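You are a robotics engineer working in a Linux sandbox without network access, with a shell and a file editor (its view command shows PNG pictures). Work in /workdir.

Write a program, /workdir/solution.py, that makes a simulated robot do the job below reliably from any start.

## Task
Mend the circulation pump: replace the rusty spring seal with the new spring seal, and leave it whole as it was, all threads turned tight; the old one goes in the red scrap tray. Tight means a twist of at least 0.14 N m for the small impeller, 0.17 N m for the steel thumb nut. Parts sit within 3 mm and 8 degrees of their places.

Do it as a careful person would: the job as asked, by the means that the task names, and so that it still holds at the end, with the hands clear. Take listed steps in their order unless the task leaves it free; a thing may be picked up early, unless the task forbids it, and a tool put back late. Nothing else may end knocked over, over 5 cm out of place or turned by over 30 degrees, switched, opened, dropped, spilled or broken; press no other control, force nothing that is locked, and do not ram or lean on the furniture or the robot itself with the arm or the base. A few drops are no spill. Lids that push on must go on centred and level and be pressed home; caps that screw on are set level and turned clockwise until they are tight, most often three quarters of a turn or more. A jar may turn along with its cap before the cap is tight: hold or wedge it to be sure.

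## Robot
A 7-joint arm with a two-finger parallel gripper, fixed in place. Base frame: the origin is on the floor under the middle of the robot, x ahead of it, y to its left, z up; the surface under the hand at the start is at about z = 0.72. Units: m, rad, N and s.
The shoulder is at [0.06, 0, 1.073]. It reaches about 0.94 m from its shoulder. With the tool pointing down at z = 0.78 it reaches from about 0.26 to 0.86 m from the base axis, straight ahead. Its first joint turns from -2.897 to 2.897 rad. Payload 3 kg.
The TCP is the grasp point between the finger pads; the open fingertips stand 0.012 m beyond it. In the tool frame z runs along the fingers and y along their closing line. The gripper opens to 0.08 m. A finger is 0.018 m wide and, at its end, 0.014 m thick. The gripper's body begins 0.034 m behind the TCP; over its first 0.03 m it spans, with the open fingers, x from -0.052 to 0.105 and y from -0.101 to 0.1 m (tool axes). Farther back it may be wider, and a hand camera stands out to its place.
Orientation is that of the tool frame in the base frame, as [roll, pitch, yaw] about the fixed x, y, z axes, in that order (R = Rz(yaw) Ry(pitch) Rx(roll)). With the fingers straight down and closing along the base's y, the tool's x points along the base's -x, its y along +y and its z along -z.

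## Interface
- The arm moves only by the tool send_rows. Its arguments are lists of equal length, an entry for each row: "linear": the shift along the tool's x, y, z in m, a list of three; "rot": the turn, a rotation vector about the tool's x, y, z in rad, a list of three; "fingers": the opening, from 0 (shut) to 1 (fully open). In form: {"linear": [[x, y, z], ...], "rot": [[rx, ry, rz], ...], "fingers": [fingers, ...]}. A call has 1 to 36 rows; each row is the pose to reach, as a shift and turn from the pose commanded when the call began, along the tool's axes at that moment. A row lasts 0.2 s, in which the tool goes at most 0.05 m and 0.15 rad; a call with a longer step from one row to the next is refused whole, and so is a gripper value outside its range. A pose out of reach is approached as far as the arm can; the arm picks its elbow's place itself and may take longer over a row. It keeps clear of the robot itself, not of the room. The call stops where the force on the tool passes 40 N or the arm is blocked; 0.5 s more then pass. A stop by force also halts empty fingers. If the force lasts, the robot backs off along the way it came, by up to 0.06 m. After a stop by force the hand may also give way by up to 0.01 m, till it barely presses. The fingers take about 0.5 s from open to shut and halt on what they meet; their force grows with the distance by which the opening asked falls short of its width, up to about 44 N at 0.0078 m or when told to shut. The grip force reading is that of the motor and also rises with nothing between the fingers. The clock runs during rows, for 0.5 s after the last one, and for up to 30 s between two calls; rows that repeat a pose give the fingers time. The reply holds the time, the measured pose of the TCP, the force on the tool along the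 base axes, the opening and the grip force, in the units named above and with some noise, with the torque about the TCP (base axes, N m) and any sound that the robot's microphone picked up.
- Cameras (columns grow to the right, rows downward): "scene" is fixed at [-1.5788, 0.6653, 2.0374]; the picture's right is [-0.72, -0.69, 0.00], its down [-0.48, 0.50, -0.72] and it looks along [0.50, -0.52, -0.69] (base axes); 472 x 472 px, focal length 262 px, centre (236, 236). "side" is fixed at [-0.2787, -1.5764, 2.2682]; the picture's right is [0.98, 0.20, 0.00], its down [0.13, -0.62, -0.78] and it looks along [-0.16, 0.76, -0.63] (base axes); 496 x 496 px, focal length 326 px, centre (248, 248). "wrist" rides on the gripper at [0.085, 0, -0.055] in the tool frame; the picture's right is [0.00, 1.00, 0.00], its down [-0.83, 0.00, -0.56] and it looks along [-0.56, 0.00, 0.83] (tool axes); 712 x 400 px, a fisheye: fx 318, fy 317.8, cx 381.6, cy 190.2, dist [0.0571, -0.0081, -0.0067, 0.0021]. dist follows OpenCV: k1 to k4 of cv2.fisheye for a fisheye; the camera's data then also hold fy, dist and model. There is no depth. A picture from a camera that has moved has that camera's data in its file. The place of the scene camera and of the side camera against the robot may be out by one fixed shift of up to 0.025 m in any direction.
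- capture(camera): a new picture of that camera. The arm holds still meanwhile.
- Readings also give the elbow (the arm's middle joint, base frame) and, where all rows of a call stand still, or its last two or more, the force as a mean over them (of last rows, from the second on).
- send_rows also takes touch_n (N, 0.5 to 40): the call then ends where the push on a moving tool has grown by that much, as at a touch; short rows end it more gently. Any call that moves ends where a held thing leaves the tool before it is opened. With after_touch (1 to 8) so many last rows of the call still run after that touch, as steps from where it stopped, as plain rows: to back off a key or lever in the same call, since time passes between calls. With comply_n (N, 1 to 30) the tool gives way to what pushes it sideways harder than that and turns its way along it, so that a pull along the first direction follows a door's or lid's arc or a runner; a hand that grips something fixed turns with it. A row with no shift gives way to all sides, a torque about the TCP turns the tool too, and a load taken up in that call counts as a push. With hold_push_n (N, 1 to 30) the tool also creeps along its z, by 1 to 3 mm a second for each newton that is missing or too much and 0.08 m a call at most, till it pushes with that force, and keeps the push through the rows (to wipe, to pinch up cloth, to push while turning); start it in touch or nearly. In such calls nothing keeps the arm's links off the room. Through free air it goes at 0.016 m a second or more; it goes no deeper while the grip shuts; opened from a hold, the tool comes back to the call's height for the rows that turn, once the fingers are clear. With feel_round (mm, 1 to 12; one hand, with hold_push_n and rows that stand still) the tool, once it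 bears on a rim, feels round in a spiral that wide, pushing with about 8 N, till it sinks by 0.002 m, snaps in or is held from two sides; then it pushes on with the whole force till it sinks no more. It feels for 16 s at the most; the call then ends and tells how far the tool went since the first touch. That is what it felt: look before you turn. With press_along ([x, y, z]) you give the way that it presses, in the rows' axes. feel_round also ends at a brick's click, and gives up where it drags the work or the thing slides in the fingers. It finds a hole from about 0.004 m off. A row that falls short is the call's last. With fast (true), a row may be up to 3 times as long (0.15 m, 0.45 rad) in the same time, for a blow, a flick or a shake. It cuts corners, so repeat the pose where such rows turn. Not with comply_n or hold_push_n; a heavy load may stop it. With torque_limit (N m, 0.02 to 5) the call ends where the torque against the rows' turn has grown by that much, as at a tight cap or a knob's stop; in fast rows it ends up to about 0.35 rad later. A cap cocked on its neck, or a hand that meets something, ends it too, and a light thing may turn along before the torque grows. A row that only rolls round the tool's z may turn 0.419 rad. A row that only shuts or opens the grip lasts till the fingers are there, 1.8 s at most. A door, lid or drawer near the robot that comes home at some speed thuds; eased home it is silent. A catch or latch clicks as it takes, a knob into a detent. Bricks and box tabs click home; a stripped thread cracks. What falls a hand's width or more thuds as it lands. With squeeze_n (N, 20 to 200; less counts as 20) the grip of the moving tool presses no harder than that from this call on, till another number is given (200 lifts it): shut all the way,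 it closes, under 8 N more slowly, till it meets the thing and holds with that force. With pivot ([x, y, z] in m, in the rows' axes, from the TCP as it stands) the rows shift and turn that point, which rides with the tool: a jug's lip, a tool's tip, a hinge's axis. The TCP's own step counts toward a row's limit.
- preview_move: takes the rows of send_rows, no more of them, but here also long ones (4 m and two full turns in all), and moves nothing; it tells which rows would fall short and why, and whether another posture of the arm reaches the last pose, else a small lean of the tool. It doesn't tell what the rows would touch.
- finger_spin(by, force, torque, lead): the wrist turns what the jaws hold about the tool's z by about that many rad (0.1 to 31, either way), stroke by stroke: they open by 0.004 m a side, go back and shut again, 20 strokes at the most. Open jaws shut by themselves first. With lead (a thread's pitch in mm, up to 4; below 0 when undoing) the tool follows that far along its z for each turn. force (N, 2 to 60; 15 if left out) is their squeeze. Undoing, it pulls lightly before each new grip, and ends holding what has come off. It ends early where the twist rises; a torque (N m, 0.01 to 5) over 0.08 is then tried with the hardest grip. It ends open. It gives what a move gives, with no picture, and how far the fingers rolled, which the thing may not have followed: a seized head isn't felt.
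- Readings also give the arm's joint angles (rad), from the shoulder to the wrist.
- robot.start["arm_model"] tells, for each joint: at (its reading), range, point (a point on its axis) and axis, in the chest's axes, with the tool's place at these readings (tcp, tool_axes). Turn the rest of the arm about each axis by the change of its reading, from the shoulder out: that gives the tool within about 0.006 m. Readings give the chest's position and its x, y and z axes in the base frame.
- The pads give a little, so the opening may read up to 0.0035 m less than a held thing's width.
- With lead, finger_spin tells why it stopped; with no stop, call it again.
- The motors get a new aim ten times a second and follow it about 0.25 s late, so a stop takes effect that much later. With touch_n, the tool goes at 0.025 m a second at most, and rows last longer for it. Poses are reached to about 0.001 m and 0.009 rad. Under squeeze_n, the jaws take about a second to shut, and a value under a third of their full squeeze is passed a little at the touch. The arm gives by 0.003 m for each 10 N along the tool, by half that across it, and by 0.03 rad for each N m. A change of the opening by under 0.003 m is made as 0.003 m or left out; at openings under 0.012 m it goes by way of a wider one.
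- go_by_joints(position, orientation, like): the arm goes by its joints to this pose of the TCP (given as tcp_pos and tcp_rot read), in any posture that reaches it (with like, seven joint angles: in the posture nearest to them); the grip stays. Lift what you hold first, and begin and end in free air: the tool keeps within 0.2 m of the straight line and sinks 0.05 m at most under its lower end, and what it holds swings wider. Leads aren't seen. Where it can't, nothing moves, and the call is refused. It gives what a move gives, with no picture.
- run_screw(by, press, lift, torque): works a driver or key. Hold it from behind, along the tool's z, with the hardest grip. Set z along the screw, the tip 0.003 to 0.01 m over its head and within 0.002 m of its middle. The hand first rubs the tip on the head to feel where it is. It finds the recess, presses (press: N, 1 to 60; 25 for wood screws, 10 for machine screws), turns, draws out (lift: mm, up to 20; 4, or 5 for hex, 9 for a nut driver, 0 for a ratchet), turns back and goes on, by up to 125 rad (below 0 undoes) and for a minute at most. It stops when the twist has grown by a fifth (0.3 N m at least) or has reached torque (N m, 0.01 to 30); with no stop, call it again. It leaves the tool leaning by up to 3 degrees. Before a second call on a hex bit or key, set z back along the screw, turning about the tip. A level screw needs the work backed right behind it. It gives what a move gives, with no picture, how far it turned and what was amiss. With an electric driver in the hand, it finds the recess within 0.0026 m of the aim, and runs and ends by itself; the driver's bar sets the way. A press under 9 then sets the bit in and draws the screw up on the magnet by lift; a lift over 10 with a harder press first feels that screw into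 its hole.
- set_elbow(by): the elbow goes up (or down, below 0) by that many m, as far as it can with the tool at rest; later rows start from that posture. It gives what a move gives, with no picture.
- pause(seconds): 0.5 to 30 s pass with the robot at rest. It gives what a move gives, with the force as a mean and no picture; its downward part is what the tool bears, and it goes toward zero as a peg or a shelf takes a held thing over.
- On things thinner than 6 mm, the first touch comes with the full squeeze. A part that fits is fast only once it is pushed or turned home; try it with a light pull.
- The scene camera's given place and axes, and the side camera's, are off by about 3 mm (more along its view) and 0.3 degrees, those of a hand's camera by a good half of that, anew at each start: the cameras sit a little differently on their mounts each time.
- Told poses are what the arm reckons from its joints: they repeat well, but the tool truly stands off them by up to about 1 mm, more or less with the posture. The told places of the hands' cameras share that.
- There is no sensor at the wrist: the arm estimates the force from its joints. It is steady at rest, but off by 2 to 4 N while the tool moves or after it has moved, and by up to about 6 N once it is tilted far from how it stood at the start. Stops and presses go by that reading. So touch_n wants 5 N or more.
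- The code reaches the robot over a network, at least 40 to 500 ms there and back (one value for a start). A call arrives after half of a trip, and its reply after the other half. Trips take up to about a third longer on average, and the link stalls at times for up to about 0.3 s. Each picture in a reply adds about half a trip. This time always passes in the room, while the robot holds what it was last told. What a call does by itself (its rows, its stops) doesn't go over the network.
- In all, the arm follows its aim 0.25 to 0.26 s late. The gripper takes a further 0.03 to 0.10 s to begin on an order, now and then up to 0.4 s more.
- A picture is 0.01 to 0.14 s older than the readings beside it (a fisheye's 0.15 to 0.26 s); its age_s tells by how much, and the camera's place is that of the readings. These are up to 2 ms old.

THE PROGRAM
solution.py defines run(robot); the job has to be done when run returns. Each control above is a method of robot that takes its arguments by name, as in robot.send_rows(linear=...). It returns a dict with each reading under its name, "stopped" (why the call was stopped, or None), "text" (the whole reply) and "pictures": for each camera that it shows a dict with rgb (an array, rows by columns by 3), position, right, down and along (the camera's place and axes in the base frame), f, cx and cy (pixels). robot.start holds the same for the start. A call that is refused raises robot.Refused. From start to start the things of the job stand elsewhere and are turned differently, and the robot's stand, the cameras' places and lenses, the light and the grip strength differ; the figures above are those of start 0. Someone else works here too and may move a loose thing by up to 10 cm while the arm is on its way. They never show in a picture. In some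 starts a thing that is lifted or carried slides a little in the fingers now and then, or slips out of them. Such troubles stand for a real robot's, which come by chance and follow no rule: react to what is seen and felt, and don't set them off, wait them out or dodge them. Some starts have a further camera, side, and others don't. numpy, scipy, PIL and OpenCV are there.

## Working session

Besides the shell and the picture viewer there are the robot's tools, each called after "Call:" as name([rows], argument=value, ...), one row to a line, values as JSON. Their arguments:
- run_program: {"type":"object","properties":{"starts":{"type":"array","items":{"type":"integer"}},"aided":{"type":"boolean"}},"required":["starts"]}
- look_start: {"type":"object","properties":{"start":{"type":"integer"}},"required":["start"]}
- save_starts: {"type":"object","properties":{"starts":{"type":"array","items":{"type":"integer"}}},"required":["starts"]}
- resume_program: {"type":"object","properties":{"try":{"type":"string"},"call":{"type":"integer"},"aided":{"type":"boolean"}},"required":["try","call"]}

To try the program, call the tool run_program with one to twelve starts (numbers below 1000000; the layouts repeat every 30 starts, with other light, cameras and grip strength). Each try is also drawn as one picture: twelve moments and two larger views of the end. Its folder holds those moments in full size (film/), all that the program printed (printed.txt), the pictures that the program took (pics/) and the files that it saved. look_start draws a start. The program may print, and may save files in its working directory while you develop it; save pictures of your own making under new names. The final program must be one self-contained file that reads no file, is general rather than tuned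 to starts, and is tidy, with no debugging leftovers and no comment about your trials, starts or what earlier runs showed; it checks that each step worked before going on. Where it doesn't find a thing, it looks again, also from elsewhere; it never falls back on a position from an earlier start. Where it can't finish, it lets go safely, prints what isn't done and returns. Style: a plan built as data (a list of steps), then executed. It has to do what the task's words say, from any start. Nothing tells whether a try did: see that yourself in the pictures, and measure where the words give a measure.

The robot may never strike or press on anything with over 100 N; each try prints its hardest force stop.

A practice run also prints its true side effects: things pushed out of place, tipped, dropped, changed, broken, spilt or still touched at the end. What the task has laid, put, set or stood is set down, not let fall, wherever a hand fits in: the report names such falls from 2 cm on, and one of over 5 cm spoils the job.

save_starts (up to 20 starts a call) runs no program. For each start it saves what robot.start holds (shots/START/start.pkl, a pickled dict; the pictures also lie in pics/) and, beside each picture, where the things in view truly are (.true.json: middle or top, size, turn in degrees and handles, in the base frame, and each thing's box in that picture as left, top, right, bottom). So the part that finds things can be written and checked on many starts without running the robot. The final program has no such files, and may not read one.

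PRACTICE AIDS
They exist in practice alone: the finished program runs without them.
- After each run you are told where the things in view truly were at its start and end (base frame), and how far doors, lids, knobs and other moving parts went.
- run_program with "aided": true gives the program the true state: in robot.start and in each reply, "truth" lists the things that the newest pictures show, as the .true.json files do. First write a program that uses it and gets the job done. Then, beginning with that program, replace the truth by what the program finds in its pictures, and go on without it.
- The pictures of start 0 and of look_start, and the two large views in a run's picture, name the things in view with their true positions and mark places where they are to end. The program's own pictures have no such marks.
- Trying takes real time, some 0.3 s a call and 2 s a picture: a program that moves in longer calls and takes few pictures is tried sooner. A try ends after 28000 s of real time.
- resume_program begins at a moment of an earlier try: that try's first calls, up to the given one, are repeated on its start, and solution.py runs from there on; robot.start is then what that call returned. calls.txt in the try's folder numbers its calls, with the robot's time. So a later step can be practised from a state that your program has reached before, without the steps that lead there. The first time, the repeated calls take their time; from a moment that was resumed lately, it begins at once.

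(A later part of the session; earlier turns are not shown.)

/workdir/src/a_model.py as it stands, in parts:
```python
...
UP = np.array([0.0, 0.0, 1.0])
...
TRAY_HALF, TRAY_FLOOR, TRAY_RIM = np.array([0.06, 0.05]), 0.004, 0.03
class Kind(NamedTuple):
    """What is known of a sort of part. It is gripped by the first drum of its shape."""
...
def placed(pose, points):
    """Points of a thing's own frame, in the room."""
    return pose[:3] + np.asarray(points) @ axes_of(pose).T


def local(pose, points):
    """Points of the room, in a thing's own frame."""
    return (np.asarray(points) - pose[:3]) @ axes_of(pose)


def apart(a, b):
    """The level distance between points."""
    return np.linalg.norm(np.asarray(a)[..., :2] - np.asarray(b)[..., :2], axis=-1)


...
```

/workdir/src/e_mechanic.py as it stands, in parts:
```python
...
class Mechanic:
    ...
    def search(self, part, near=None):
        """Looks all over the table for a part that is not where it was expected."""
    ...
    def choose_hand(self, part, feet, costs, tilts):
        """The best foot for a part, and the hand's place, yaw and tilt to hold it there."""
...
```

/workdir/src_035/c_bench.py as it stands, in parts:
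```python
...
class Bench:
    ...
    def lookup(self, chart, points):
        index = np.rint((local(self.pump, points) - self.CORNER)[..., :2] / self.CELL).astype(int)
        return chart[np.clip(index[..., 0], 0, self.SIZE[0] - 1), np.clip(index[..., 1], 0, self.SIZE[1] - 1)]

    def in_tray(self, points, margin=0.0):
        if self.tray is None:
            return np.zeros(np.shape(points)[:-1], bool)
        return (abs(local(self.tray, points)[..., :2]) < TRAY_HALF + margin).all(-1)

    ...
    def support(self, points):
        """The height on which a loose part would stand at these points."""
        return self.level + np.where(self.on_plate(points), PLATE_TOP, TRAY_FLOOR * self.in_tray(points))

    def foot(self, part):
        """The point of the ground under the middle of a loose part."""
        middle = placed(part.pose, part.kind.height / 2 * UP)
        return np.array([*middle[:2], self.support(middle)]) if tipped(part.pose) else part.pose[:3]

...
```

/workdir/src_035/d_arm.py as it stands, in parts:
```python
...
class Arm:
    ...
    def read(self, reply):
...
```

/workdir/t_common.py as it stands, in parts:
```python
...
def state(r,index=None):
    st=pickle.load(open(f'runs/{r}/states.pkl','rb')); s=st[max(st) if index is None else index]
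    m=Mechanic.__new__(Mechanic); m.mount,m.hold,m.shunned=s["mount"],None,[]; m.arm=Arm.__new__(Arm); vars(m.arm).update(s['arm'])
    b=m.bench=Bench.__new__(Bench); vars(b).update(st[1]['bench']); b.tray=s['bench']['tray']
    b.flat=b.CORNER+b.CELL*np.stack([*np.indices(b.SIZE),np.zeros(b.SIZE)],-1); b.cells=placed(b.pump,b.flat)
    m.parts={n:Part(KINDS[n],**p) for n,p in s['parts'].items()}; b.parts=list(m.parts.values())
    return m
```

```bash
cd /workdir && cp final_035.py solution.py; awk '/==== 2 /,/==== 3 /' runs/046_start38/log.txt | cut -c1-220; awk '/==== 20 /,0' runs/046_start38/log.txt | cut -c1-220 | head -40; ls runs/046_start38/pics | grep png | tail -8
```

```text
  43   97.2 ==== 2 park left nut
  43   97.2 > park left nut
  43   97.2   > set_down left nut
  43   97.2     > choose_hand left nut
  43   97.2     < choose_hand uv [-28.0,292.0,0.0] yaw 69 tilt 0
  44   98.5     . 2r d[0.0,-0.0,-18.5] rz-0.00 f17  -> [533.6,430.0,895.4] w24.2 g38 F[-1, 0, 1] Tz-0.16 J7 -2.07
  45  101.5     . 16r d[-20.5,-243.8,0.1] rz1.83 f17  -> [398.0,572.1,895.6] w17.2 g0 F[-1, 0, 0] Tz-0.02 J7 -0.38 STOP stopped in row 13: the held thing left the tool; the commanded pose is
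  45  101.5   !! set_down: Slipped the part has left the fingers
  45  101.5 !! park: Slipped the part has left the fingers
  45  101.5 > note_slip left nut
  46  102.6   . 2r d[0.0,0.0,-20.0] rz0.00 f35  -> [398.1,572.1,915.3] w35.1 g0 F[-1, 0, 0] Tz-0.12 J7 -0.39
  46  102.6   > search left nut
  47  106.1     . 14r d[0.2,0.1,-25.6] rz1.54 f35  -> [398.0,572.4,941.0] w35.1 g0 F[-1, 3, 1] Tz0.00 J7 1.03
  48  106.1     picture
  48  106.1     > review 
  48  106.1   < search [-75.4,167.3,4.0][-1.] est-true [1.4,-1.3,1.1] tilt 0 yaw -45.0
  48  106.1 > park left nut
  48  106.1 ==== 3 take off right nut
 396  800.7 ==== 20 put on left nut
 396  800.7 > put_on left nut
 396  800.7   > pick_up left nut
 396  800.7     > choose_hand left nut
 396  800.7     !! choose_hand: Cramped there is no room for the hand
 396  800.7   !! pick_up: Cramped there is no room for the hand
 396  800.7   > search left nut
 397  803.0     . 6r d[75.4,169.0,-43.9] rz-0.00 f24  -> [418.1,486.2,941.5] w23.8 g0 F[0, 2, 1] Tz-0.15 J7 1.00
 398  803.0     picture
 398  803.0     > review 
 398  803.0     < review right nut [-52.3,303.9,0.0] est-true [1.0,-0.5,1.1] tilt 0 yaw 43.0; rear nut [20.9,171.8,0.0] est-true [2.1,0.1,1.1] tilt 0 yaw 115.0; rusty seal [-55.7,201.1,4.0] est-true [1.3,-1.5,1.1] tilt 0
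 398  803.0   < search [-75.4,167.8,4.0][-1.] est-true [1.1,-0.9,1.1] tilt 0 yaw -45.0
 398  803.0 !! put_on: Cramped there is no room for the hand
 398  803.0 > put_on left nut
 398  803.0   > pick_up left nut
 398  803.0     > choose_hand left nut
 398  803.0     !! choose_hand: Cramped there is no room for the hand
 398  803.0   !! pick_up: Cramped there is no room for the hand
 398  803.0   > search left nut
 399  812.0     . 2r d[0.2,-1.5,0.2] rz-0.00 f24  -> [419.5,484.9,941.0] w23.8 g0 F[-1, 0, 2] Tz-0.16 J7 0.99
 400  812.0     picture
 400  812.0     > review 
 400  812.0     < review right nut [-52.3,303.9,0.0] est-true [1.0,-0.5,1.1] tilt 0 yaw 43.0; rear nut [20.9,172.2,0.0] est-true [1.9,0.4,1.1] tilt 0 yaw 115.0; rusty seal [-55.3,201.4,4.0] est-true [1.5,-1.0,1.1] tilt 0
 400  812.0   < search [-75.5,167.8,4.0][7.] est-true [1.0,-0.9,1.1] tilt 0 yaw -45.0
 400  812.0 !! put_on: Cramped there is no room for the hand
 400  812.0 > put_on left nut
 400  812.0   > pick_up left nut
 400  812.0     > choose_hand left nut
 400  812.0     !! choose_hand: Cramped there is no room for the hand
 400  812.0   !! pick_up: Cramped there is no room for the hand
 400  812.0   > search left nut
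 401  821.0     . 2r d[0.1,0.2,0.0] rz-0.00 f24  -> [419.5,485.0,941.2] w23.8 g0 F[-1, 0, 2] Tz-0.15 J7 0.99
 402  821.0     picture
 402  821.0     > review 
 402  821.0     < review right nut [-52.5,303.6,0.0] est-true [1.1,-0.8,1.1] tilt 0 yaw 43.0; rear nut [20.7,172.0,0.0] est-true [2.0,0.1,1.1] tilt 0 yaw 115.0; rusty seal [-55.6,201.3,4.0] est-true [1.3,-1.3,1.1] tilt 0
 402  821.0   < search [-75.6,167.9,4.0][3.] est-true [0.8,-1.0,1.1] tilt 0 yaw -45.0
 402  821.0 !! put_on: Cramped there is no room for the hand
 402  821.0 > put_on left nut
 402  821.0   > pick_up left nut
 402  821.0     > choose_hand left nut
432_wrist.png
435_wrist.png
448_wrist.png
450_wrist.png
453_wrist.png
455_wrist.png
457_wrist.png
459_wrist.png
```

```bash
cd /workdir && cat src/c_bench.py; sed -n 114,200p src/a_model.py
```

```text
# ---------------------------------------------------------------- the bench

class Bench:
    """The table top in the pump's frame, and what stands on it."""
    CELL, CORNER, SIZE = 0.003, np.array([-0.4, -0.8, 0.0]), (310, 534)
    SURE = 0.5  # the score of a sighting that can be relied on

    def __init__(self, pump, views):
        self.pump, self.level = pump, pump[2]
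        self.flat = self.CORNER + self.CELL * np.stack([*np.indices(self.SIZE), np.zeros(self.SIZE)], -1)
        self.cells = placed(pump, self.flat)
        self.parts, self.tray = [], None
        self.learn_colour(views[0])
        self.chart(views)

    def learn_colour(self, view):
        """The table is the yellowest large surface round the jig."""
        near = self.cells[(abs(apart(self.cells, self.pump) - 0.15) < 0.05)]
        colours = view.colours(near)[view.sees(near)]
        colours = colours[colours[:, 1] < np.median(colours[:, 1]) + 0.25]
        self.colour = np.median(colours[colours[:, 2] <= np.percentile(colours[:, 2], 60)], axis=0)

    def tints(self, view, points):
        """The colours at these points against the table's, allowing for the view's exposure."""
        near = self.cells[::5, ::5][apart(self.cells[::5, ::5], view.tcp) < 0.3]
        tints = view.colours(near)[view.sees(near)] - self.colour
        bare = tints[(abs(tints[:, 1:]) < 0.06).all(1), 0]
        return view.colours(points) - self.colour - [np.median(bare) if len(bare) > 20 else 0, 0, 0]

    def chart(self, views):
        """Maps the table's outline, the slope of the leaflet behind it and the cabinet at its left end."""
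        bare, red = np.zeros((2, *self.SIZE), bool)
        for view in views:
            light, redness, blue = np.moveaxis(self.tints(view, self.cells), -1, 0)
            seen = view.sees(self.cells)
            bare |= seen & (light > -0.9) & (abs(redness - 0.04) < 0.11) & (-0.22 < blue) & (blue < 0.06)
            red |= seen & (redness > 0.12)
        labels = ndimage.label(ndimage.binary_opening(bare | red, iterations=2))[0]
        radius = apart(self.cells, self.pump)
        table = labels == np.argmax(np.bincount(labels[(radius < 0.2) & (labels > 0)], minlength=1))
        table |= self.on_plate(self.cells, 0.02)
        table = ndimage.binary_fill_holes(ndimage.binary_closing(table, np.ones((7, 7))))
        depth = self.flat[..., 0]
        behind = np.where(~table & (np.cumsum(table, 0) > 20), depth, np.inf).min(0)
        behind = ndimage.minimum_filter1d(np.where(behind > 0, behind, np.inf), 7)
        self.top = table & (depth < behind)
        self.rim_gap = ndimage.distance_transform_edt(self.top) * self.CELL
        self.span = np.percentile(self.flat[self.top][:, 1], [0.5, 99.5])
        self.backdrop = np.clip((depth - behind + 0.005) / np.tan(np.radians(22)), 0, 0.3)
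        beyond = self.flat[..., 1] - self.span[1]
        self.backdrop = np.maximum(self.backdrop, np.select([beyond > 0.02, beyond > -0.025], [0.27, 0.17]))

    def lookup(self, chart, points):
        index = np.rint((local(self.pump, points) - self.CORNER)[..., :2] / self.CELL).astype(int)
        return chart[np.clip(index[..., 0], 0, self.SIZE[0] - 1), np.clip(index[..., 1], 0, self.SIZE[1] - 1)]

    def in_tray(self, points, margin=0.0):
        if self.tray is None:
            return np.zeros(np.shape(points)[:-1], bool)
        return (abs(local(self.tray, points)[..., :2]) < TRAY_HALF + margin).all(-1)

    def on_plate(self, points, margin=0.0):
        return (abs(local(self.pump, points)[..., :2]) < PLATE_HALF + margin).all(-1)

    def support(self, points):
        """The height on which a loose part would stand at these points."""
        return self.level + np.where(self.on_plate(points), PLATE_TOP, TRAY_FLOOR * self.in_tray(points))

    def foot(self, part):
        """The point of the ground under the middle of a loose part."""
        middle = placed(part.pose, part.kind.height / 2 * UP)
        return np.array([*middle[:2], self.support(middle)]) if tipped(part.pose) else part.pose[:3]

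    def solids(self, without=None):
        return [(JIG, self.pump)] + [(part.kind.shape, part.pose) for part in self.parts
                                     if part is not without and part.pose is not None]

    def heights(self, margins, without=None):
        """The height of everything, with a layer for each margin by which things are grown."""
        heights = self.support(self.cells) - self.level + self.backdrop
        heights[self.in_tray(self.cells) & ~self.in_tray(self.cells, -0.006)] = TRAY_RIM
        for shape, pose in self.solids(without):
            near = apart(self.cells, pose) < 0.085
            cells, tops = self.cells[near], heights[near]
            for drum in shape:
                inside = apart(cells, placed(pose, [drum.x, drum.y, 0])) < drum.radius + self.CELL / 2
                tops[inside] = np.maximum(tops[inside], pose[2] + drum.top - self.level)
            heights[near] = tops
        layers = []
        for margin in margins:
            disc = cv2.getStructuringElement(cv2.MORPH_ELLIPSE, (2 * round(margin / self.CELL) + 1,) * 2)
            layers.append(cv2.dilate(heights + margin * (heights > 0.02), disc))
        return self.level + np.stack(layers, -1)

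    def clearance(self, heights, tcps, axes, points):
        """For each pose of the tool and each layer of heights, how far the given points stand over it."""
        room = tcps[:, None] + points @ np.swapaxes(axes, -1, -2)
        return (room[..., 2:] - self.lookup(heights, room)).min(1)

    def free_spots(self, part, shoulder):
        """Places on the table for a part. Those cost least that are near, roomy and far from the edges."""
        cells, gap, radius = self.cells[::4, ::4], self.rim_gap[::4, ::4], part.kind.footprint
        free = (gap > radius + 0.012) & ~self.in_tray(cells, radius + 0.01)
        free &= ~self.on_plate(cells, radius + 0.008)

        def short(distances, wanted):
            return np.maximum(wanted - distances, 0)

        costs = 0.6 * apart(cells, part.home) + 8 * short(gap, 0.09) + 8 * short(apart(cells, self.pump), 0.145)
        costs += 4 * short(0.68, apart(cells, shoulder))
        # The way there should not lead over the pump.
        way = part.home[:3] + np.linspace(0, 0.5, 20)[:, None, None, None] * (cells - part.home[:3])
        costs += 12 * short(apart(way, self.pump).min(0), 0.055)
        if part.kind is HOUSING:
            costs += 4 * short(apart(cells, self.tray), 0.16)
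        for other in self.parts:
            pose = other.spot if other.fitted else other.pose
            if other is not part and pose is not None:
                touching, kinds = radius + other.kind.footprint, (part.kind, other.kind)
                free &= other.fitted | (apart(cells, pose) > touching + 0.012)
                # The housing is in the palm's way, but it is back on the pump when the nuts are fetched.
                in_the_way = HOUSING in kinds and NUT not in kinds
                costs += 4 * short(apart(cells, pose), 0.18 if in_the_way else touching + 0.04)
        return cells[free], costs[free]

    def tray_spots(self):
        """Places on the tray's floor; the middle costs least."""
        spots = floor_grid([0, 0], 0.02, 0.01, TRAY_FLOOR).reshape(-1, 3)
        return placed(self.tray, spots), 3 * apart(spots, [0, 0])

    def find_tray(self, view):
        """Updates the tray's pose if the view shows the whole of it."""
        outlines = []
        for height in (0.002, TRAY_RIM):
            points = self.cells + height * UP
            red = view.sees(points) & (self.tints(view, points)[..., 1] > 0.45) & (self.backdrop < 0.2)
            labels, count = ndimage.label(ndimage.binary_closing(red, iterations=2))
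            if not count:
                return False
            blob = self.cells[labels == 1 + np.argmax(np.bincount(labels.ravel())[1:])]
            outlines.append(cv2.convexHull(np.float32(1000 * blob[:, :2])))
        area, common = cv2.intersectConvexConvex(*outlines)
        if area < 0.75 * 4e6 * TRAY_HALF.prod():
            return False
        centre, size, angle = cv2.minAreaRect(common)
        if abs(np.sort(size)[::-1] / 1000 - 2 * TRAY_HALF).max() > 0.012:
            return False
        self.tray = np.array([*np.divide(centre, 1000), self.level, np.radians(angle + 90 * (size[1] > size[0]))])
        return True

    def likeness(self, view, kind, points):
        """How well the colours at these points suit a kind of part, from 0 to 1."""
        low, high = np.transpose(kind.tint)
        tints = self.tints(view, points)
        return ramp(np.minimum(tints - low, high - tints) / [0.2, 0.04, 0.04], -0.5, 0.5).min(-1)

    def in_sight(self, view, points, without):
        seen = view.sees(points)
        for shape, pose in self.solids(without):
            if max(drum.top for drum in shape) + pose[2] > self.level + 0.04:
                seen &= ~hidden(points, view.eye, shape, pose)
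        return seen

    def align(self, view, kind, pose, reach):
        """Fits the outline of a part that stands near this pose. Gives its pose and how well it matches."""
        pose, edges = fit(view, kind.shape, pose, reach)
        if kind.keyed:
            pose, edges = fit(view, kind.shape, self.face_about(view, kind, pose), 0.003, "xyw")
        return pose, edges

    def match(self, view, kind, foot):
        """Gives the pose of a part that stands near this foot by its outline and its colour, and a score."""
        inner, outer, height = kind.face
        pose, edges = self.align(view, kind, [*foot, 0], 0.003 + outer / 5)
        face = pose[:3] + circle((inner + outer) / 2) + height * UP
        shown = view.sees(face) & ~hidden(face + 0.001 * UP, view.eye, kind.shape, pose)
        colour = self.likeness(view, kind, face)[shown].sum() / max(shown.sum(), 1)
        return (pose, edges + 0.3 * colour) if edges > 0.4 and colour > 0.4 else (None, 0.0)

    def match_fallen(self, view, kind, foot):
        """The same for a part that may lie any way, judged by its edges and its patch of colour."""
        ray = foot + kind.height * UP - view.eye
        ground = floor_grid(view.eye + ray * (foot - view.eye)[2] / ray[2], 0.03, 0.001, foot[2])
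        ground = ground[view.sees(ground)]
        like = self.likeness(view, kind, ground)

        def best_of(guesses):
            best = None, 0.0
            for guess, reach in product(guesses, (0.004, 0.012)):
                pose, edges = fit_fallen(view, kind.shape, guess, reach)
                covered = hidden(ground, view.eye, kind.shape, pose)
                score = edges + like[covered].sum() / (covered.sum() + like[~covered].sum() + 1)
                if edges > 0.3 and score > best[1]:
                    best = pose, score
            return best

        upright = best_of([[*foot, 0]])
        inverted = best_of([[*(foot + kind.height * UP), 0, np.pi]] if kind.one_way else [])
        on_side = best_of([[*(foot + kind.width / 2 * UP - kind.height / 2 * heading(yaw)), yaw, np.pi / 2]
                           for yaw in np.radians(np.arange(0, 360, 15))])
        # A simpler outline fits more easily, so it has to win by a margin.
        standing = upright if upright[1] > inverted[1] + 0.2 else inverted
        best = standing if standing[1] > on_side[1] + 0.11 else on_side
        return best if best[1] > 0.98 else self.match(view, kind, foot)

    def face_about(self, view, kind, pose):
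        """Turns a pose so that the lugs and the outlet of the part fall on its colour."""
        body = [drum for drum in kind.shape if not drum.x]
        lugs = np.array([(drum.x + dx, drum.y + dy, drum.top) for drum in kind.shape if drum.x
                         for dx, dy in ((0.006, 0), (-0.006, 0), (0, 0.006), (0, -0.006))])
        poses = [np.array([*pose[:3], yaw]) for yaw in np.radians(np.arange(-180, 180, 2.0))]
        points = np.array([placed(turned, lugs) for turned in poses])
        ground = view.eye + (points - view.eye) * ((pose[2] - view.eye[2]) / (points - view.eye)[..., 2:])
        telling = view.sees(points) & ~hidden(ground, view.eye, body, pose)
        score = np.where(telling, self.likeness(view, kind, points), 0.6).mean(1)
        return poses[np.argmax(ndimage.uniform_filter1d(score, 3, mode="wrap"))]

    def doubtful(self, part, points):
        """Where a sighting is never sure: the jig's plate, the floor and other parts may pass for a part."""
        doubt = self.on_plate(points, 0.006) | (self.lookup(self.rim_gap, points) < 0.007)
        for other in self.parts:
            if part.fallen and other is not part and other.pose is not None and not other.fitted:
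                doubt |= apart(points, other.pose) < other.kind.footprint + 0.005
        return doubt

    def find(self, view, part, centre, radius, least=SURE):
        """Looks for a loose part within a radius of a centre and updates its pose. Gives a score, or 0."""
        kind, cell = part.kind, 0.002
        inner, outer, height = kind.face
        points = floor_grid(centre, radius + outer + 0.02, cell, self.level)
        feet = points + (self.support(points) - self.level)[..., None] * UP
        like = self.likeness(view, kind, feet + height * UP) * self.in_sight(view, feet + height * UP, part)
        score = ring_mean(like, inner, outer, cell) - 0.7 * ring_mean(like, outer + 0.012, outer + 0.018, cell)
        score *= (apart(points, centre) < radius) & (apart(points, self.pump) > JIG[0].radius + 0.004)
        score *= self.lookup(ndimage.binary_dilation(self.top, iterations=3), points)
        score *= np.where(self.doubtful(part, points), 0.5, 1)
        for other in self.parts:
            if other is not part and other.pose is not None and other.kind is kind:
                score *= apart(points, other.pose) > kind.footprint + 0.005
        match, best = self.match_fallen if part.fallen and kind.tumbles else self.match, least
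        for pose, rating in [match(view, kind, feet[peak]) for peak in peaks(score, 9, 6) if score[peak] > 0.25]:
            if rating and self.doubtful(part, placed(pose, kind.height / 2 * UP)):
                rating /= 4
            if rating > best:
                part.pose, best = pose, rating
        return best if best > least else 0.0

    def follow(self, view, part):
        """Finds a part again where it was. A lying one may mirror the table, so its outline has to do."""
        kind, pose = part.kind, part.pose
        if self.find(view, part, pose, 0.012, least=0.0):
            return True
        if not lying(pose):
            return False
        guesses = pose, [*placed(pose, kind.height * UP), pose[3] + np.pi, pose[4]]
        pose, edges = max((fit_fallen(view, kind.shape, guess, 0.006) for guess in guesses), key=lambda one: one[1])
        if edges > 0.45:
            part.pose = pose
        return edges > 0.45

    def review(self, view):
        """Brings the tray and the loose parts up to date. Gives the parts that the view shows."""
        self.find_tray(view)
        loose = [part for part in self.parts if not part.fitted and part.pose is not None
                 and apart(part.pose, view.tcp) < 0.25
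                 and self.in_sight(view, part.pose[None, :3] + part.kind.height * UP, part)[0]]
        shown = [part for part in loose if self.follow(view, part)]
        return shown + [part for part in loose if part not in shown and self.find(view, part, part.pose, 0.125)]
                seat=0.071, grip=0.0165, entry=0.028, face=(0.005, 0.0095, 0.016),
                tint=((-1.2, 2), (-3, -0.13), (0.28, 3)), feeler=0.015, rest=0.016, push=22.0, tumbles=True)
OLD_SEAL = NEW_SEAL._replace(tint=((-4, -0.5), (-0.2, 0.5), (-0.4, 0.4)))


@dataclass(eq=False)
class Part:
    kind: Kind
    home: np.ndarray         # its pose in the whole pump
    pose: np.ndarray = None  # where it was last seen; None while it is held or lost
    fitted: bool = True      # it is on its stud, shaft or seat
    fallen: bool = False     # it may not be upright
    spot: np.ndarray = None  # a place on the table that is kept for it


def heading(angle):
    """The level unit vector(s) at this angle from the base's x."""
    return np.stack([np.cos(angle), np.sin(angle), np.zeros_like(angle)], -1)


def wrap(angle):
    return (angle + np.pi) % (2 * np.pi) - np.pi


def tipped(pose):
    return len(pose) > 4


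def lying(pose):
    """On its side, not upside down."""
    return tipped(pose) and pose[4] < 2


def axes_of(pose):
    return Rotation.from_euler("ZY", [pose[3], pose[4] if tipped(pose) else 0]).as_matrix()


def placed(pose, points):
    """Points of a thing's own frame, in the room."""
    return pose[:3] + np.asarray(points) @ axes_of(pose).T


def local(pose, points):
    """Points of the room, in a thing's own frame."""
    return (np.asarray(points) - pose[:3]) @ axes_of(pose)


def apart(a, b):
    """The level distance between points."""
    return np.linalg.norm(np.asarray(a)[..., :2] - np.asarray(b)[..., :2], axis=-1)


def tool_axes(yaw, tilt=0.0):
    """The tool pointing down, its camera looking towards yaw; tilt swings the fingers that way."""
    angles = np.stack(np.broadcast_arrays(yaw, -np.asarray(tilt)), -1)
    return Rotation.from_euler("ZY", angles).as_matrix() @ np.diag([-1.0, 1.0, -1.0])


def circle(radius, count=24):
    return radius * heading(np.arange(count) * 2 * np.pi / count)


def hand_boxes(opening):
    """The fingers, the palm and the camera as boxes (low corner, high corner) in the tool frame."""
    w = opening / 2
    finger = [((-0.010, w, -0.010), (0.010, w + 0.015, FINGERTIP)),
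              ((-0.011, w + 0.004, -0.036), (0.011, w + 0.026, -0.010))]
    mirrored = [((a[0], -b[1], a[2]), (b[0], -a[1], b[2])) for a, b in finger]
    body = [((-0.021, -0.102, -0.075), (0.021, 0.102, -0.034)),
            ((-0.034, -0.109, -0.130), (0.034, 0.109, -0.075)),
            ((0.000, -0.024, -0.130), (0.110, 0.024, -0.047))]
    return np.array(finger + mirrored + body)


def hand_points(opening):
    """Points all over the surface of the hand and the wrist, in the tool frame."""
    points = []
    for low, high in hand_boxes(opening):
        counts = np.ceil((high - low) / 0.009).astype(int)
        index = np.indices(counts + 1).reshape(3, -1).T
        points.append(low + (high - low) * index[((index == 0) | (index == counts)).any(1)] / counts)
    wrist = [(0.033, 0.046), (0.043, 0.046), *((0.053, back) for back in np.arange(0.046, 0.1, 0.009)),
             *((0.058, back) for back in np.arange(0.1, 0.16, 0.01)),
             *((0.070, back) for back in np.arange(0.16, 0.31, 0.03))]
    return np.concatenate(points + [circle(radius, 48) - back * UP for radius, back in wrist])
```

View /workdir/runs/046_start38/film.png

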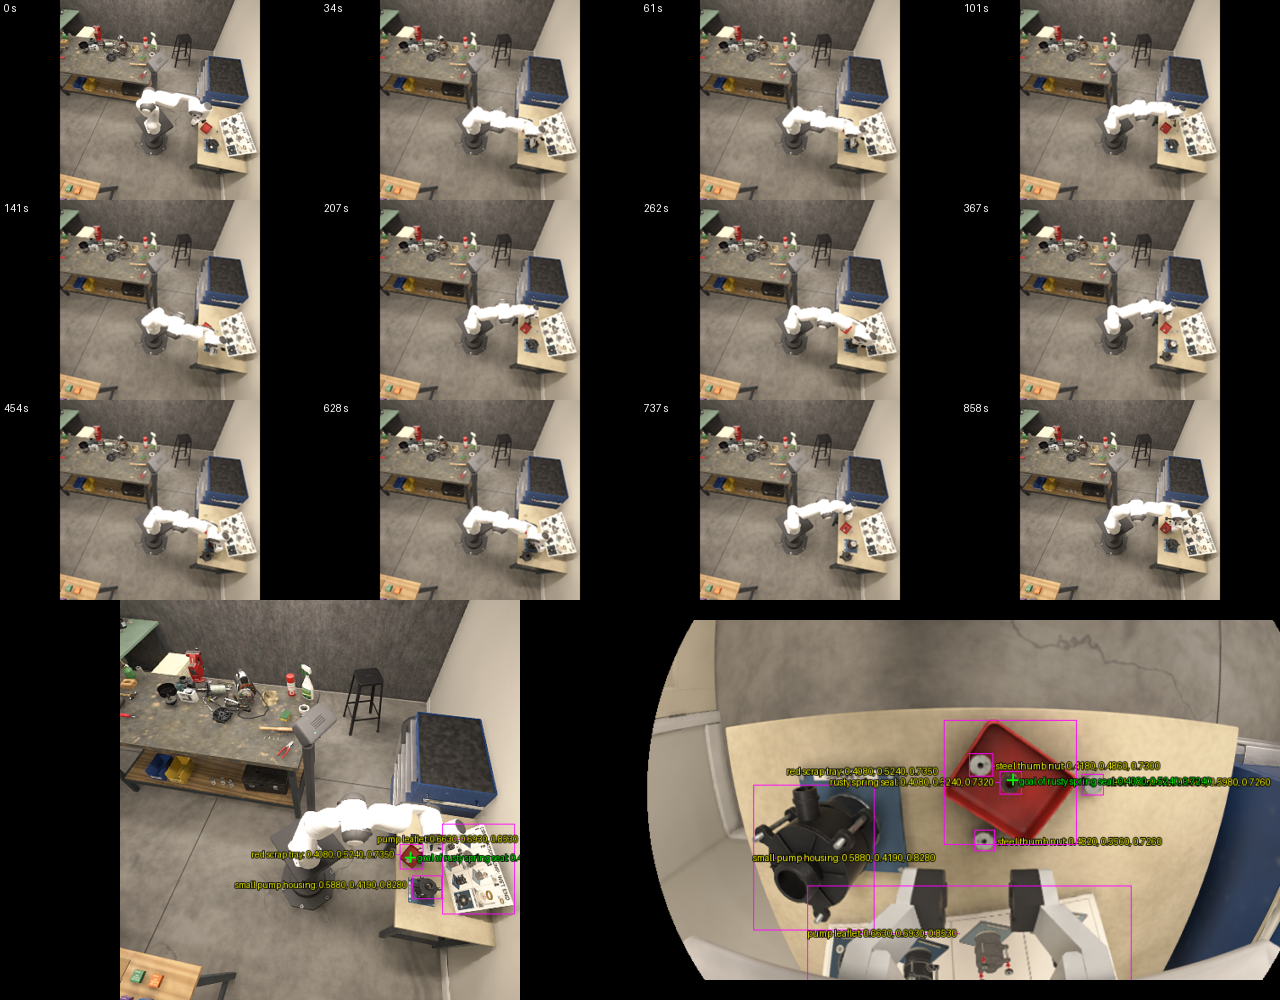

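```bash
cd /workdir && for f in t33.py t34.py t37.py t38.py ex16.py ex17.py; do echo "#### $f"; head -c 1800 $f; echo; done; ls runs/*/states.pkl | wc -l; nproc
```

```text
#### t33.py
import pickle,numpy as np,collections
R=pickle.load(open('scores.pkl','rb'))
np.set_printoptions(precision=2,suppress=True,linewidth=160)
for nm in ('nut','seal'):
  for tp in ('up','lie','down'):
    for near in (1,0):
        x=np.array([r[5:] for r in R if nm in r[2] and r[3]==tp and (r[4]<0.2)==near and max(r[5:])>0.98])
        if len(x): print(nm,tp,'near' if near else 'far',len(x),'up-lie',np.percentile(x[:,0]-x[:,1],[0,10,50,90,100]),'up-down',np.percentile(x[:,0]-x[:,2],[0,10,50,90,100]) if nm=='nut' else '', 'down-lie',np.percentile(x[:,2]-x[:,1],[0,10,50,90,100]) if nm=='nut' else '')

#### t34.py
from t21 import *
run='030_start88'; b=bench_of(run); ims=[]; mid=np.array([0.665,0.357,0.733])
for n in [c for c in calls(run) if 470<=c<=485]:
    v=lv(run,n)
    p=Part(NUT,np.array([*mid,0]),None,False,True); b.parts=[p]
    s=b.find(v,p,mid,0.02,0); p.pose=np.array([*mid,0]) if p.pose is None else p.pose
    print(n,round(s,2),apart(v.tcp,mid).round(2),b.in_sight(v,mid[None],p),b.tints(v,mid[None]+0.006*UP).round(2))
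    ims.append(draw(v,NUT.shape,p.pose,half=60,scale=2.6,txt=f'{n} {s:.2f}'))
cv2.imwrite('v/a.png',vw.grid(ims,4))

#### t37.py
from t21 import *
run='030_start88'; b=bench_of(run); mid=np.array([0.665,0.357,0.733])
old=peaks
def peaks(score,size,count):
    P=old(score,size,12); global PK; PK=[(p,score[p]) for p in P]; return P[:count]
import t_common; t_common.peaks=peaks
for n in (473,477,483):
    v=lv(run,n); p=Part(NUT,np.array([*mid,0]),None,False,True); b.parts=[p]
    s=b.find(v,p,v.tcp,0.26,0); G=floor_grid(v.tcp,0.26+0.011+0.02,0.002,b.level)
    print(n,s,[(tuple(np.round(local(b.pump,G[q])[:2]*1000).astype(int).tolist()),round(float(x),2)) for q,x in PK])

#### t38.py
from t_common import *
out=[]
for f in sorted(glob.glob('runs/0[12]*_start*/states.pkl')):
    r=f.split('/')[1]
    if r<'018': continue
    try: m=state(r,1)
    except Exception as e: continue
    b=m.bench; p=m.parts['new seal']
    out.append((round(float(b.lookup(b.rim_gap,p.pose[:3]))*1000),r,np.round(local(b.pump,p.pose[:3])[:2]*1000).tolist(),bool(b.doubtful(p,p.pose[:3]))))
print(len(out)); print(*sorted(out)[:10],sep='\n'); print([o for o in out if o[3]])

#### ex16.py
def _tip(m, part, rng, twice):
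    arm, bench, kind = m.arm, m.bench, part.kind
    def spots():
        cells, gap = bench.cells[::4, ::4], bench.rim_gap[::4, ::4]
        free = (gap > 0.035) & ~bench.in_tray(cells, 0.025) & (abs(bench.flat[::4, ::4, :2]) > PLATE_HALF + 0.015).any(-1) & (apart(cells, bench.pump) < 0.25)
        for o in bench.parts:
            if o is not part and o.pose is not None and not o.fitted: free &= apart(cells, o.pose) > o.kind.footprint + 0.025
        return cells[free], rng.random(free.sum()) * 3
    for count in range(1 + twice):
        m.shunned = [(rng.uniform(-3.2, 3.2), t) for t in (m.TILTS.min(), m.TILTS.max()) for _ in range(12)] if not count else []
        t1, t2 = m.TILTS.min(), m.TILTS.max()
        if count:
            if not tipped(part.pose): return
            part.pose = np.array([*placed(part.pose, kind.height * UP), part.pose[3] + np.pi, np.pi / 2]) if part.pose[4] < 2 else part.pose
        try: foot, tcp, yaw, tilt = m.choose_hand(part, [bench.foot(part)], [0.0], m.TILTS if count else [t1])
        except Cramped:
            t1, t2 = t2, t1; foot, tcp, yaw, tilt = m.choose_hand(part, [bench.foot(part)], [0.0], [t1])
        m.travel(tcp + m.HOVER * UP, yaw, tilt, kind.opening); arm.lower(tcp[2], slow=0.008)
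        if not m.grip(part): return
        if not count: m.hold.tilt = t2; m.hold.offset = -kind.grip_height(t2) * UP @ tool_axes(0, t2)
        m.shunned = [(rng.uniform(-3.2, 3.2), m.hold.tilt) for _ in range(25)]
        foot, tcp, yaw, tilt = m.choose_hand(part, *(spots() if count == twice else bench.free_spots(part, arm.shoulder)), [m.hold.tilt])
        m.travel(tcp + m.HOVER * UP, yaw, tilt); arm.lower(tcp[2] - 0.005); m.let_go(); part.fallen = True; arm.rise(tcp[2] + m.HOVER)
        bench.review(m.look
#### ex17.py
def _ex(m):
    m.survey(); rng = np.random.default_rng(int(m.bench.pump[0] * 1e7) % 100000); b = m.bench
    for name in ("left nut", "new seal", "left nut", "new seal", "left nut"):
        part = m.parts[name]; _log(f"==== edge {name}")
        cells, gap = b.cells[::4, ::4], b.rim_gap[::4, ::4]
        free = (gap > 0.016) & (gap < 0.03) & ~b.in_tray(cells, 0.03) & (apart(cells, b.pump) < 0.3)
        for o in b.parts:
            if o is not part and o.pose is not None and not o.fitted: free &= apart(cells, o.pose) > 0.06
        costs = rng.random(free.sum()) * 2
        def put(m, part): m.take_straight(part); m.set_down(lambda: (cells[free], costs))
        def get(m, part):
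            m.take(part); print(name, was, '->', np.round(local(b.pump, m.arm.tcp) * 1000)); m.put_aside()
        if not m.perform(Step(put, name)): return
        was = np.round(local(b.pump, part.pose[:3]) * 1000)
        if not m.perform(Step(get, name)): return
EXPERIMENT = _ex

56
2
```

```bash
cd /workdir && cat t_common.py; ls runs/*/states.pkl | cut -d/ -f2 | tr '\n' ' '; echo; grep -h -B1 -A12 "left the tool" runs/*/log.txt | grep -E "< search|left the tool" | grep -v DROP | wc -l; python3 - <<'EOF'
import glob,re
# natural slips: where the hand was and where the part was found
for f in sorted(glob.glob('runs/*/log.txt')):
    L=open(f).read().split('\n')
    for i,l in enumerate(L):
        if 'STOP stopped in row' in l and 'left the tool' in l:
            nm=next((x for x in L[i:i+8] if 'note_slip' in x),'')
            s=next((x for x in L[i:i+40] if '< search' in x or '< feel_top' in x),'')
            m=re.search(r'd(\[.*?\]).*-> (\[.*?\])',l)
            print(f.split('/')[1], nm[12:].strip()[12:], m[1], m[2], '|', s[12:].strip()[:110])
EOF
```

```text
import glob, pickle, numpy as np, cv2, time
import vw
src=''.join(open(f).read() for f in sorted(glob.glob('src/[a-y]_*.py')))
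exec(compile(src,'main','exec'),globals())
def mk(p, mount=np.zeros(6)):
    if isinstance(p,str): p=vw.load(p)
    v=View(p,np.array(p['tcp_pos']),Rotation.from_euler('xyz',p['tcp_rot']).as_matrix(),p.get('width',0.08),np.array(mount)); v.truth=p.get('truth'); return v
def draw(v,shape,pose,half=60,scale=4,g=0.6,txt=''):
    pts,_,_=outline(v,shape,np.array(pose,float)); c=v.pixels(np.array(pose[:3])+UP*max(d.top for d in shape)/2); x0,y0=int(c[0])-half,int(c[1])-half
    x0=int(np.clip(x0,-390,700)); y0=int(np.clip(y0,-390,390))
    im=cv2.copyMakeBorder(np.ascontiguousarray(v.picture['rgb'][:,:,::-1]),400,400,400,400,0)[y0+400:y0+400+2*half,x0+400:x0+400+2*half]
    im=vw.gamma(cv2.resize(im,(int(2*half*scale),)*2,interpolation=cv2.INTER_CUBIC),g)
    for a,b in (v.pixels(pts)-[x0,y0]+.5)*scale-.5: cv2.circle(im,(int(round(a*8)),int(round(b*8))),7,(0,0,255),-1,cv2.LINE_AA,3)
    im=im[::-1,::-1].copy(); cv2.putText(im,txt,(4,16),0,.5,(255,0,255),2); return im

def lv(run, n, mount=None):
    "the view taken at call n of a run"
    d=pickle.load(open(f'runs/{run}/views.pkl','rb'))[n]
    pic=dict(d['cam']); pic['rgb']=cv2.imread(f'runs/{run}/pics/{n+1:03d}_wrist.png' if False else sorted(glob.glob(f'runs/{run}/pics/*_wrist.png'))[1+sorted(pickle.load(open(f'runs/{run}/views.pkl','rb'))).index(n)])[:,:,::-1]
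    v=View(pic,d['tcp'],d['axes'],d['width'],d['mount'] if mount is None else mount); v.truth=d['truth']; return v
def calls(run): return sorted(pickle.load(open(f'runs/{run}/views.pkl','rb')))
def show(v,s=1,g=.8): return vw.gamma(cv2.resize(np.ascontiguousarray(v.picture['rgb'][::-1,::-1,::-1]),None,fx=s,fy=s),g)
def state(r,index=None):
    st=pickle.load(open(f'runs/{r}/states.pkl','rb')); s=st[max(st) if index is None else index]
    m=Mechanic.__new__(Mechanic); m.mount,m.hold,m.shunned=s["mount"],None,[]; m.arm=Arm.__new__(Arm); vars(m.arm).update(s['arm'])
    b=m.bench=Bench.__new__(Bench); vars(b).update(st[1]['bench']); b.tray=s['bench']['tray']
    b.flat=b.CORNER+b.CELL*np.stack([*np.indices(b.SIZE),np.zeros(b.SIZE)],-1); b.cells=placed(b.pump,b.flat)
    m.parts={n:Part(KINDS[n],**p) for n,p in s['parts'].items()}; b.parts=list(m.parts.values())
    return m
017_start0 018_start0 018_start14 018_start26 019_start12 019_start13 019_start15 019_start17 019_start2 019_start21 019_start25 019_start29 019_start3 019_start7 019_start8 019_start9 022_start1 022_start10 022_start14 022_start15 022_start18 022_start2 022_start20 022_start22 022_start23 022_start26 022_start4 022_start6 023_start23 023_start30 023_start33 023_start35 023_start37 023_start38 023_start39 023_start41 023_start42 023_start43 023_start46 023_start47 031_start48 031_start49 031_start53 031_start54 031_start55 031_start56 031_start57 031_start58 033_start111 037_start132 046_start132 046_start16 046_start18 046_start35 046_start38 046_start39 
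70
022_start20 rear nut [0.0,-0.0,-142.5] [459.0,543.3,863.2] | < search [48.7,258.7,0.0] est-true [0.3,1.1,0.3] tilt 0 yaw 18.0
022_start23 housing [0.0,-0.0,-72.0] [520.6,421.1,902.9] | < feel_top -0.4 mm
023_start35 rear nut [-46.3,-202.9,-0.1] [535.1,447.7,879.3] | < search [-39.8,204.4,0.0] est-true [-0.5,-1.7,5.3] tilt 90 yaw 166.0
023_start38 right nut [0.3,0.0,98.3] [304.3,631.2,801.8] | < search [-51.7,350.9,0.0] est-true [1.8,-0.1,1.2] tilt 0 yaw 110.0
024_start62  [0.0,0.0,-5.8] [568.0,466.0,875.6] | 
025_start73  [83.3,-0.0,-65.1] [492.3,443.9,843.6] | 
026_start78  [-14.1,-0.3,-11.8] [421.0,445.3,833.6] | 
028_start81 left nut [59.1,-97.8,-0.0] [500.6,397.8,893.7] | < search [7.4,125.8,0.0][-1.] est-true [0.6,-1.0,0.3] tilt 0 yaw -172.0
028_start81 left nut [-0.0,-0.0,-86.5] [582.2,435.1,822.9] | < search [103.7,100.3,12.4][319.  90.] est-true [-38.4,103.1,-108.3] tilt 0 yaw -45.0
028_start82 new seal [191.2,-24.6,244.9] [514.6,321.0,899.5] | < search [-32.8,116.1,0.0][1.] est-true [1.5,0.1,0.6] tilt 0 yaw 87.0
028_start82 left nut [-0.9,-113.8,0.0] [510.2,366.4,878.6] | 
028_start83 new seal [-34.2,6.6,-5.8] [587.0,327.5,856.1] | < search [-67.9,-150.7,0.0][-11.] est-true [-0.5,-0.3,0.2] tilt 0 yaw 66.0
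028_start83 left nut [-52.5,8.9,28.1] [429.7,505.5,842.8] | < search [9.8,114.8,0.0][12.] est-true [0.6,0.4,0.2] tilt 0 yaw 13.0
028_start83 left nut [-411.9,85.0,219.1] [347.0,555.9,898.8] | < search [111.6,69.4,0.0][0.] est-true [-4.4,-0.7,0.2] tilt 180 yaw -7.0
028_start83 left nut [0.0,-0.0,-86.5] [552.3,550.6,822.5] | < search [74.6,102.9,0.0][12.] est-true [-0.2,-0.3,0.2] tilt 0 yaw -150.0
029_start51 new seal [173.0,200.8,-95.5] [612.0,398.2,856.6] | < search [73.4,97.8,11.3][-7. 90.] (no truth)
029_start51 new seal [-7.3,-3.3,1.7] [455.5,338.4,834.2] | < search [-63.7,64.6,7.0][0.] est-true [57.3,-38.9,9.4] tilt 90 yaw -31.0
029_start89 left nut [-9.7,10.5,-60.2] [517.6,363.7,795.8] | < search [-20.7,196.4,13.0][  6. 180.] est-true [-0.2,0.2,13.2] tilt 180 yaw 10.0
029_start89 new seal [147.6,78.0,188.9] [527.4,268.8,895.5] | < search [-63.2,163.7,11.3][336.  90.] est-true [-7.1,3.0,12.5] tilt 90 yaw 65.0
030_start51 left nut [22.0,-0.0,41.5] [489.8,508.4,778.0] | < search [78.0,244.1,0.0][-4.] est-true [-0.9,-2.1,0.2] tilt 180 yaw -168.0
030_start51 left nut [-22.2,0.0,-89.0] [366.4,413.6,827.6] | < search [-59.9,242.7,0.0][-4.] est-true [-0.1,0.0,0.2] tilt 0 yaw 38.0
030_start89 left nut [2.2,-6.0,2.8] [519.6,362.9,831.5] | < search [15.6,186.8,0.0][4.] est-true [0.1,0.0,0.2] tilt 0 yaw 20.0
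031_start49 wear ring [0.0,0.0,-144.5] [380.8,430.7,863.3] | < search [-39.2,267.7,0.0][0.] est-true [-0.1,-0.8,0.1] tilt 0 yaw -44.0
031_start56 right nut [19.6,80.8,-0.1] [639.3,89.8,878.0] | < search [-55.3,-105.7,0.0][-5.] est-true [0.2,-0.5,0.3] tilt 0 yaw 112.0
031_start56 housing [0.0,-0.0,-141.7] [463.9,296.6,912.0] | < search [-0.2,146.5,0.0][36.] est-true [0.2,0.3,0.3] tilt 0 yaw -55.0 dyaw 0.7
033_start111 wear ring [0.0,-0.0,-144.5] [447.7,430.8,862.5] | < search [8.3,199.1,0.0][0.] est-true [0.2,0.2,0.1] tilt 0 yaw -38.0
033_start111 right nut [0.0,0.0,-158.5] [712.6,221.0,868.0] | < search [56.4,-124.5,0.0][-8.] est-true [0.4,0.9,0.1] tilt 0 yaw 115.0
046_start18 housing [0.0,-0.0,-72.0] [555.6,385.8,932.1] | < feel_top -0.1 mm
046_start35 housing [-0.0,-0.0,-142.4] [679.2,118.4,903.9] | < search [-44.6,-127.8,0.0][54.] est-true [-0.7,0.7,0.0] tilt 0 yaw -36.0 dyaw 0.2
046_start38 left nut [-20.5,-243.8,0.1] [398.0,572.1,895.6] | < search [-75.4,167.3,4.0][-1.] est-true [1.4,-1.3,1.1] tilt 0 yaw -45.0
```

```bash
cd /workdir && cat > t40.py <<'EOF'
from t_common import *
import sys, collections
runs=[r for r in sorted(glob.glob('runs/0[234]*/states.pkl')) if r.split('/')[1]>='023']
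runs=[r.split('/')[1] for r in runs]
rng=np.random.default_rng(0)
IDX={'left nut':20,'new seal':15,'impeller':16,'wear ring':18}
def can(m,part,lift=0.0,slack=0.01):
    Kind.opening=property(lambda s:s.width+slack)
    try:
        m.choose_hand(part,[m.bench.foot(part)+lift*UP],[0.0],m.TILTS); return True
    except Cramped: return False
res=collections.defaultdict(list)
for r in runs[::2]:
    for name,idx in IDX.items():
        try: m=state(r,idx)
        except KeyError: continue
        b=m.bench; p=m.parts[name]; k=p.kind
        for zone in ('tray','jig'):
            n=0
            while n<(6 if name=='left nut' else 3):
                if zone=='tray': xy=placed(b.tray,[*(rng.uniform(-1,1,2)*(TRAY_HALF-0.004-k.footprint)),0])
                else: xy=placed(b.pump,[*rng.uniform(-0.11,0.11,2),0])
                if apart(xy,b.pump)<0.049+k.footprint or b.lookup(b.rim_gap,xy)<0.01: continue
                if zone=='jig' and b.in_tray(xy,k.footprint): continue
                if any(o is not p and not o.fitted and o.pose is not None and apart(o.pose,xy)<o.kind.footprint+k.footprint for o in b.parts): continue
                n+=1; p.pose=np.array([*xy[:2],b.support(xy),0]); m.shunned=[]
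                out=[can(m,p)]
                out+= [True]*3 if out[0] else [can(m,p,0.003),can(m,p,0,0.005),can(m,p,0.003,0.005)]
                res[name,zone].append(out+list(np.round(1000*local(b.tray if zone=='tray' else b.pump,xy)[:2])))
for k,v in res.items():
    v=np.array(v,float); print(k,len(v),v[:,:4].mean(0).round(2), [tuple(map(int,x)) for x in v[v[:,3]==0][:14,4:]])
EOF
time python3 t40.py
```

```text
Still running in the background as job /tmp/bash_jobs.1000/f69cd4d59cc4 (pid 11566).
```

```bash
cd /workdir && sleep 240; cat /tmp/bash_jobs.1000/f69cd4d59cc4/stdout /tmp/bash_jobs.1000/f69cd4d59cc4/stderr; ls /tmp/bash_jobs.1000/f69cd4d59cc4; top -bn1 | head -12
```

```text
pid
stderr
stdout
waiter
top - 12:27:49 up 13:55,  0 users,  load average: 1.16, 1.03, 0.86
Tasks: 81 total, 2 running, 79 sleep, 0 d-sleep, 0 stopped, 0 zombie
%Cpu(s): 48.0 us,  0.0 sy,  0.0 ni, 40.0 id,  0.0 wa,  0.0 hi,  2.0 si, 10.0 st 
MiB Mem :   3984.7 total,   3618.1 free,    413.1 used,    155.0 buff/cache     
MiB Swap:      0.0 total,      0.0 free,      0.0 used.   3571.7 avail Mem 

  PID USER      PR  NI    VIRT    RES    SHR S  %CPU  %MEM     TIME+ COMMAND
11569 agent     20   0  575780 177888  52716 R  99.0   4.4  23:25.69 python3.13
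    1 root      10 -10   66216  14192  10076 S   0.0   0.3   3:27.59 process_a+
    2 root      20   0       0      0      0 S   0.0   0.0   0:00.01 kthreadd
    3 root      20   0       0      0      0 S   0.0   0.0   0:00.00 pool_work+
    4 root       0 -20       0      0      0 I   0.0   0.0   0:00.00 kworker/R+
```

```bash
cd /workdir && kill -- -$(cat /tmp/bash_jobs.1000/f69cd4d59cc4/pid); sed -i 's/            n=0$/            n=0; tries=0/; s/            while n<(6 if name==.left nut. else 3):/            while n<(8 if name=="left nut" else 3) and (tries:=tries+1)<200:/' t40.py && time timeout 550 python3 t40.py
```

```text
('left nut', 'tray') 112 [0.29 0.56 0.44 0.59] [(-40, -32), (27, 28), (31, -31), (-41, -25), (-27, 19), (32, -15), (-29, -24), (-40, -21), (-20, 30), (-34, 18), (-27, 27), (-30, -14), (42, -30), (29, -23)]
('left nut', 'jig') 112 [0.62 0.64 0.64 0.65] [(-60, 27), (-62, -32), (-61, -48), (94, -18), (82, -33), (66, -23), (79, -9), (81, 4), (89, -24), (93, 40), (75, -3), (-62, -5), (-74, -6), (-74, 13)]
('new seal', 'tray') 42 [0.48 0.48 0.71 0.71] [(34, -31), (-25, 24), (30, -23), (-32, -18), (32, 18), (-19, 32), (-20, 32), (37, 15), (18, -34), (42, 26), (40, 23), (29, 22)]
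('new seal', 'jig') 42 [0.57 0.67 0.57 0.67] [(-21, -66), (87, -9), (46, -40), (-35, 71), (79, -25), (82, -26), (-69, 54), (-29, -83), (9, -64), (-99, 104), (-25, 78), (-45, 70), (-102, -75), (1, 63)]
('impeller', 'jig') 42 [0.95 0.98 0.95 0.98] [(85, -10)]
('wear ring', 'tray') 42 [0.02 0.1  0.05 0.19] [(-23, 25), (29, 25), (-26, -26), (-33, -12), (-32, -24), (-30, -16), (35, 25), (-36, -23), (29, -7), (29, 16), (-27, 22), (31, 22), (-35, 20), (-26, 25)]
('wear ring', 'jig') 42 [0.57 0.62 0.57 0.62] [(104, 37), (83, 1), (39, -62), (36, -64), (-80, 70), (99, -82), (-64, -44), (79, -32), (87, 0), (-97, 83), (-43, 69), (13, -96), (5, -96), (76, 1)]
('impeller', 'tray') 1 [0. 1. 1. 1.] []
real	3m50.353s
user	3m25.001s
sys	0m17.327s
```

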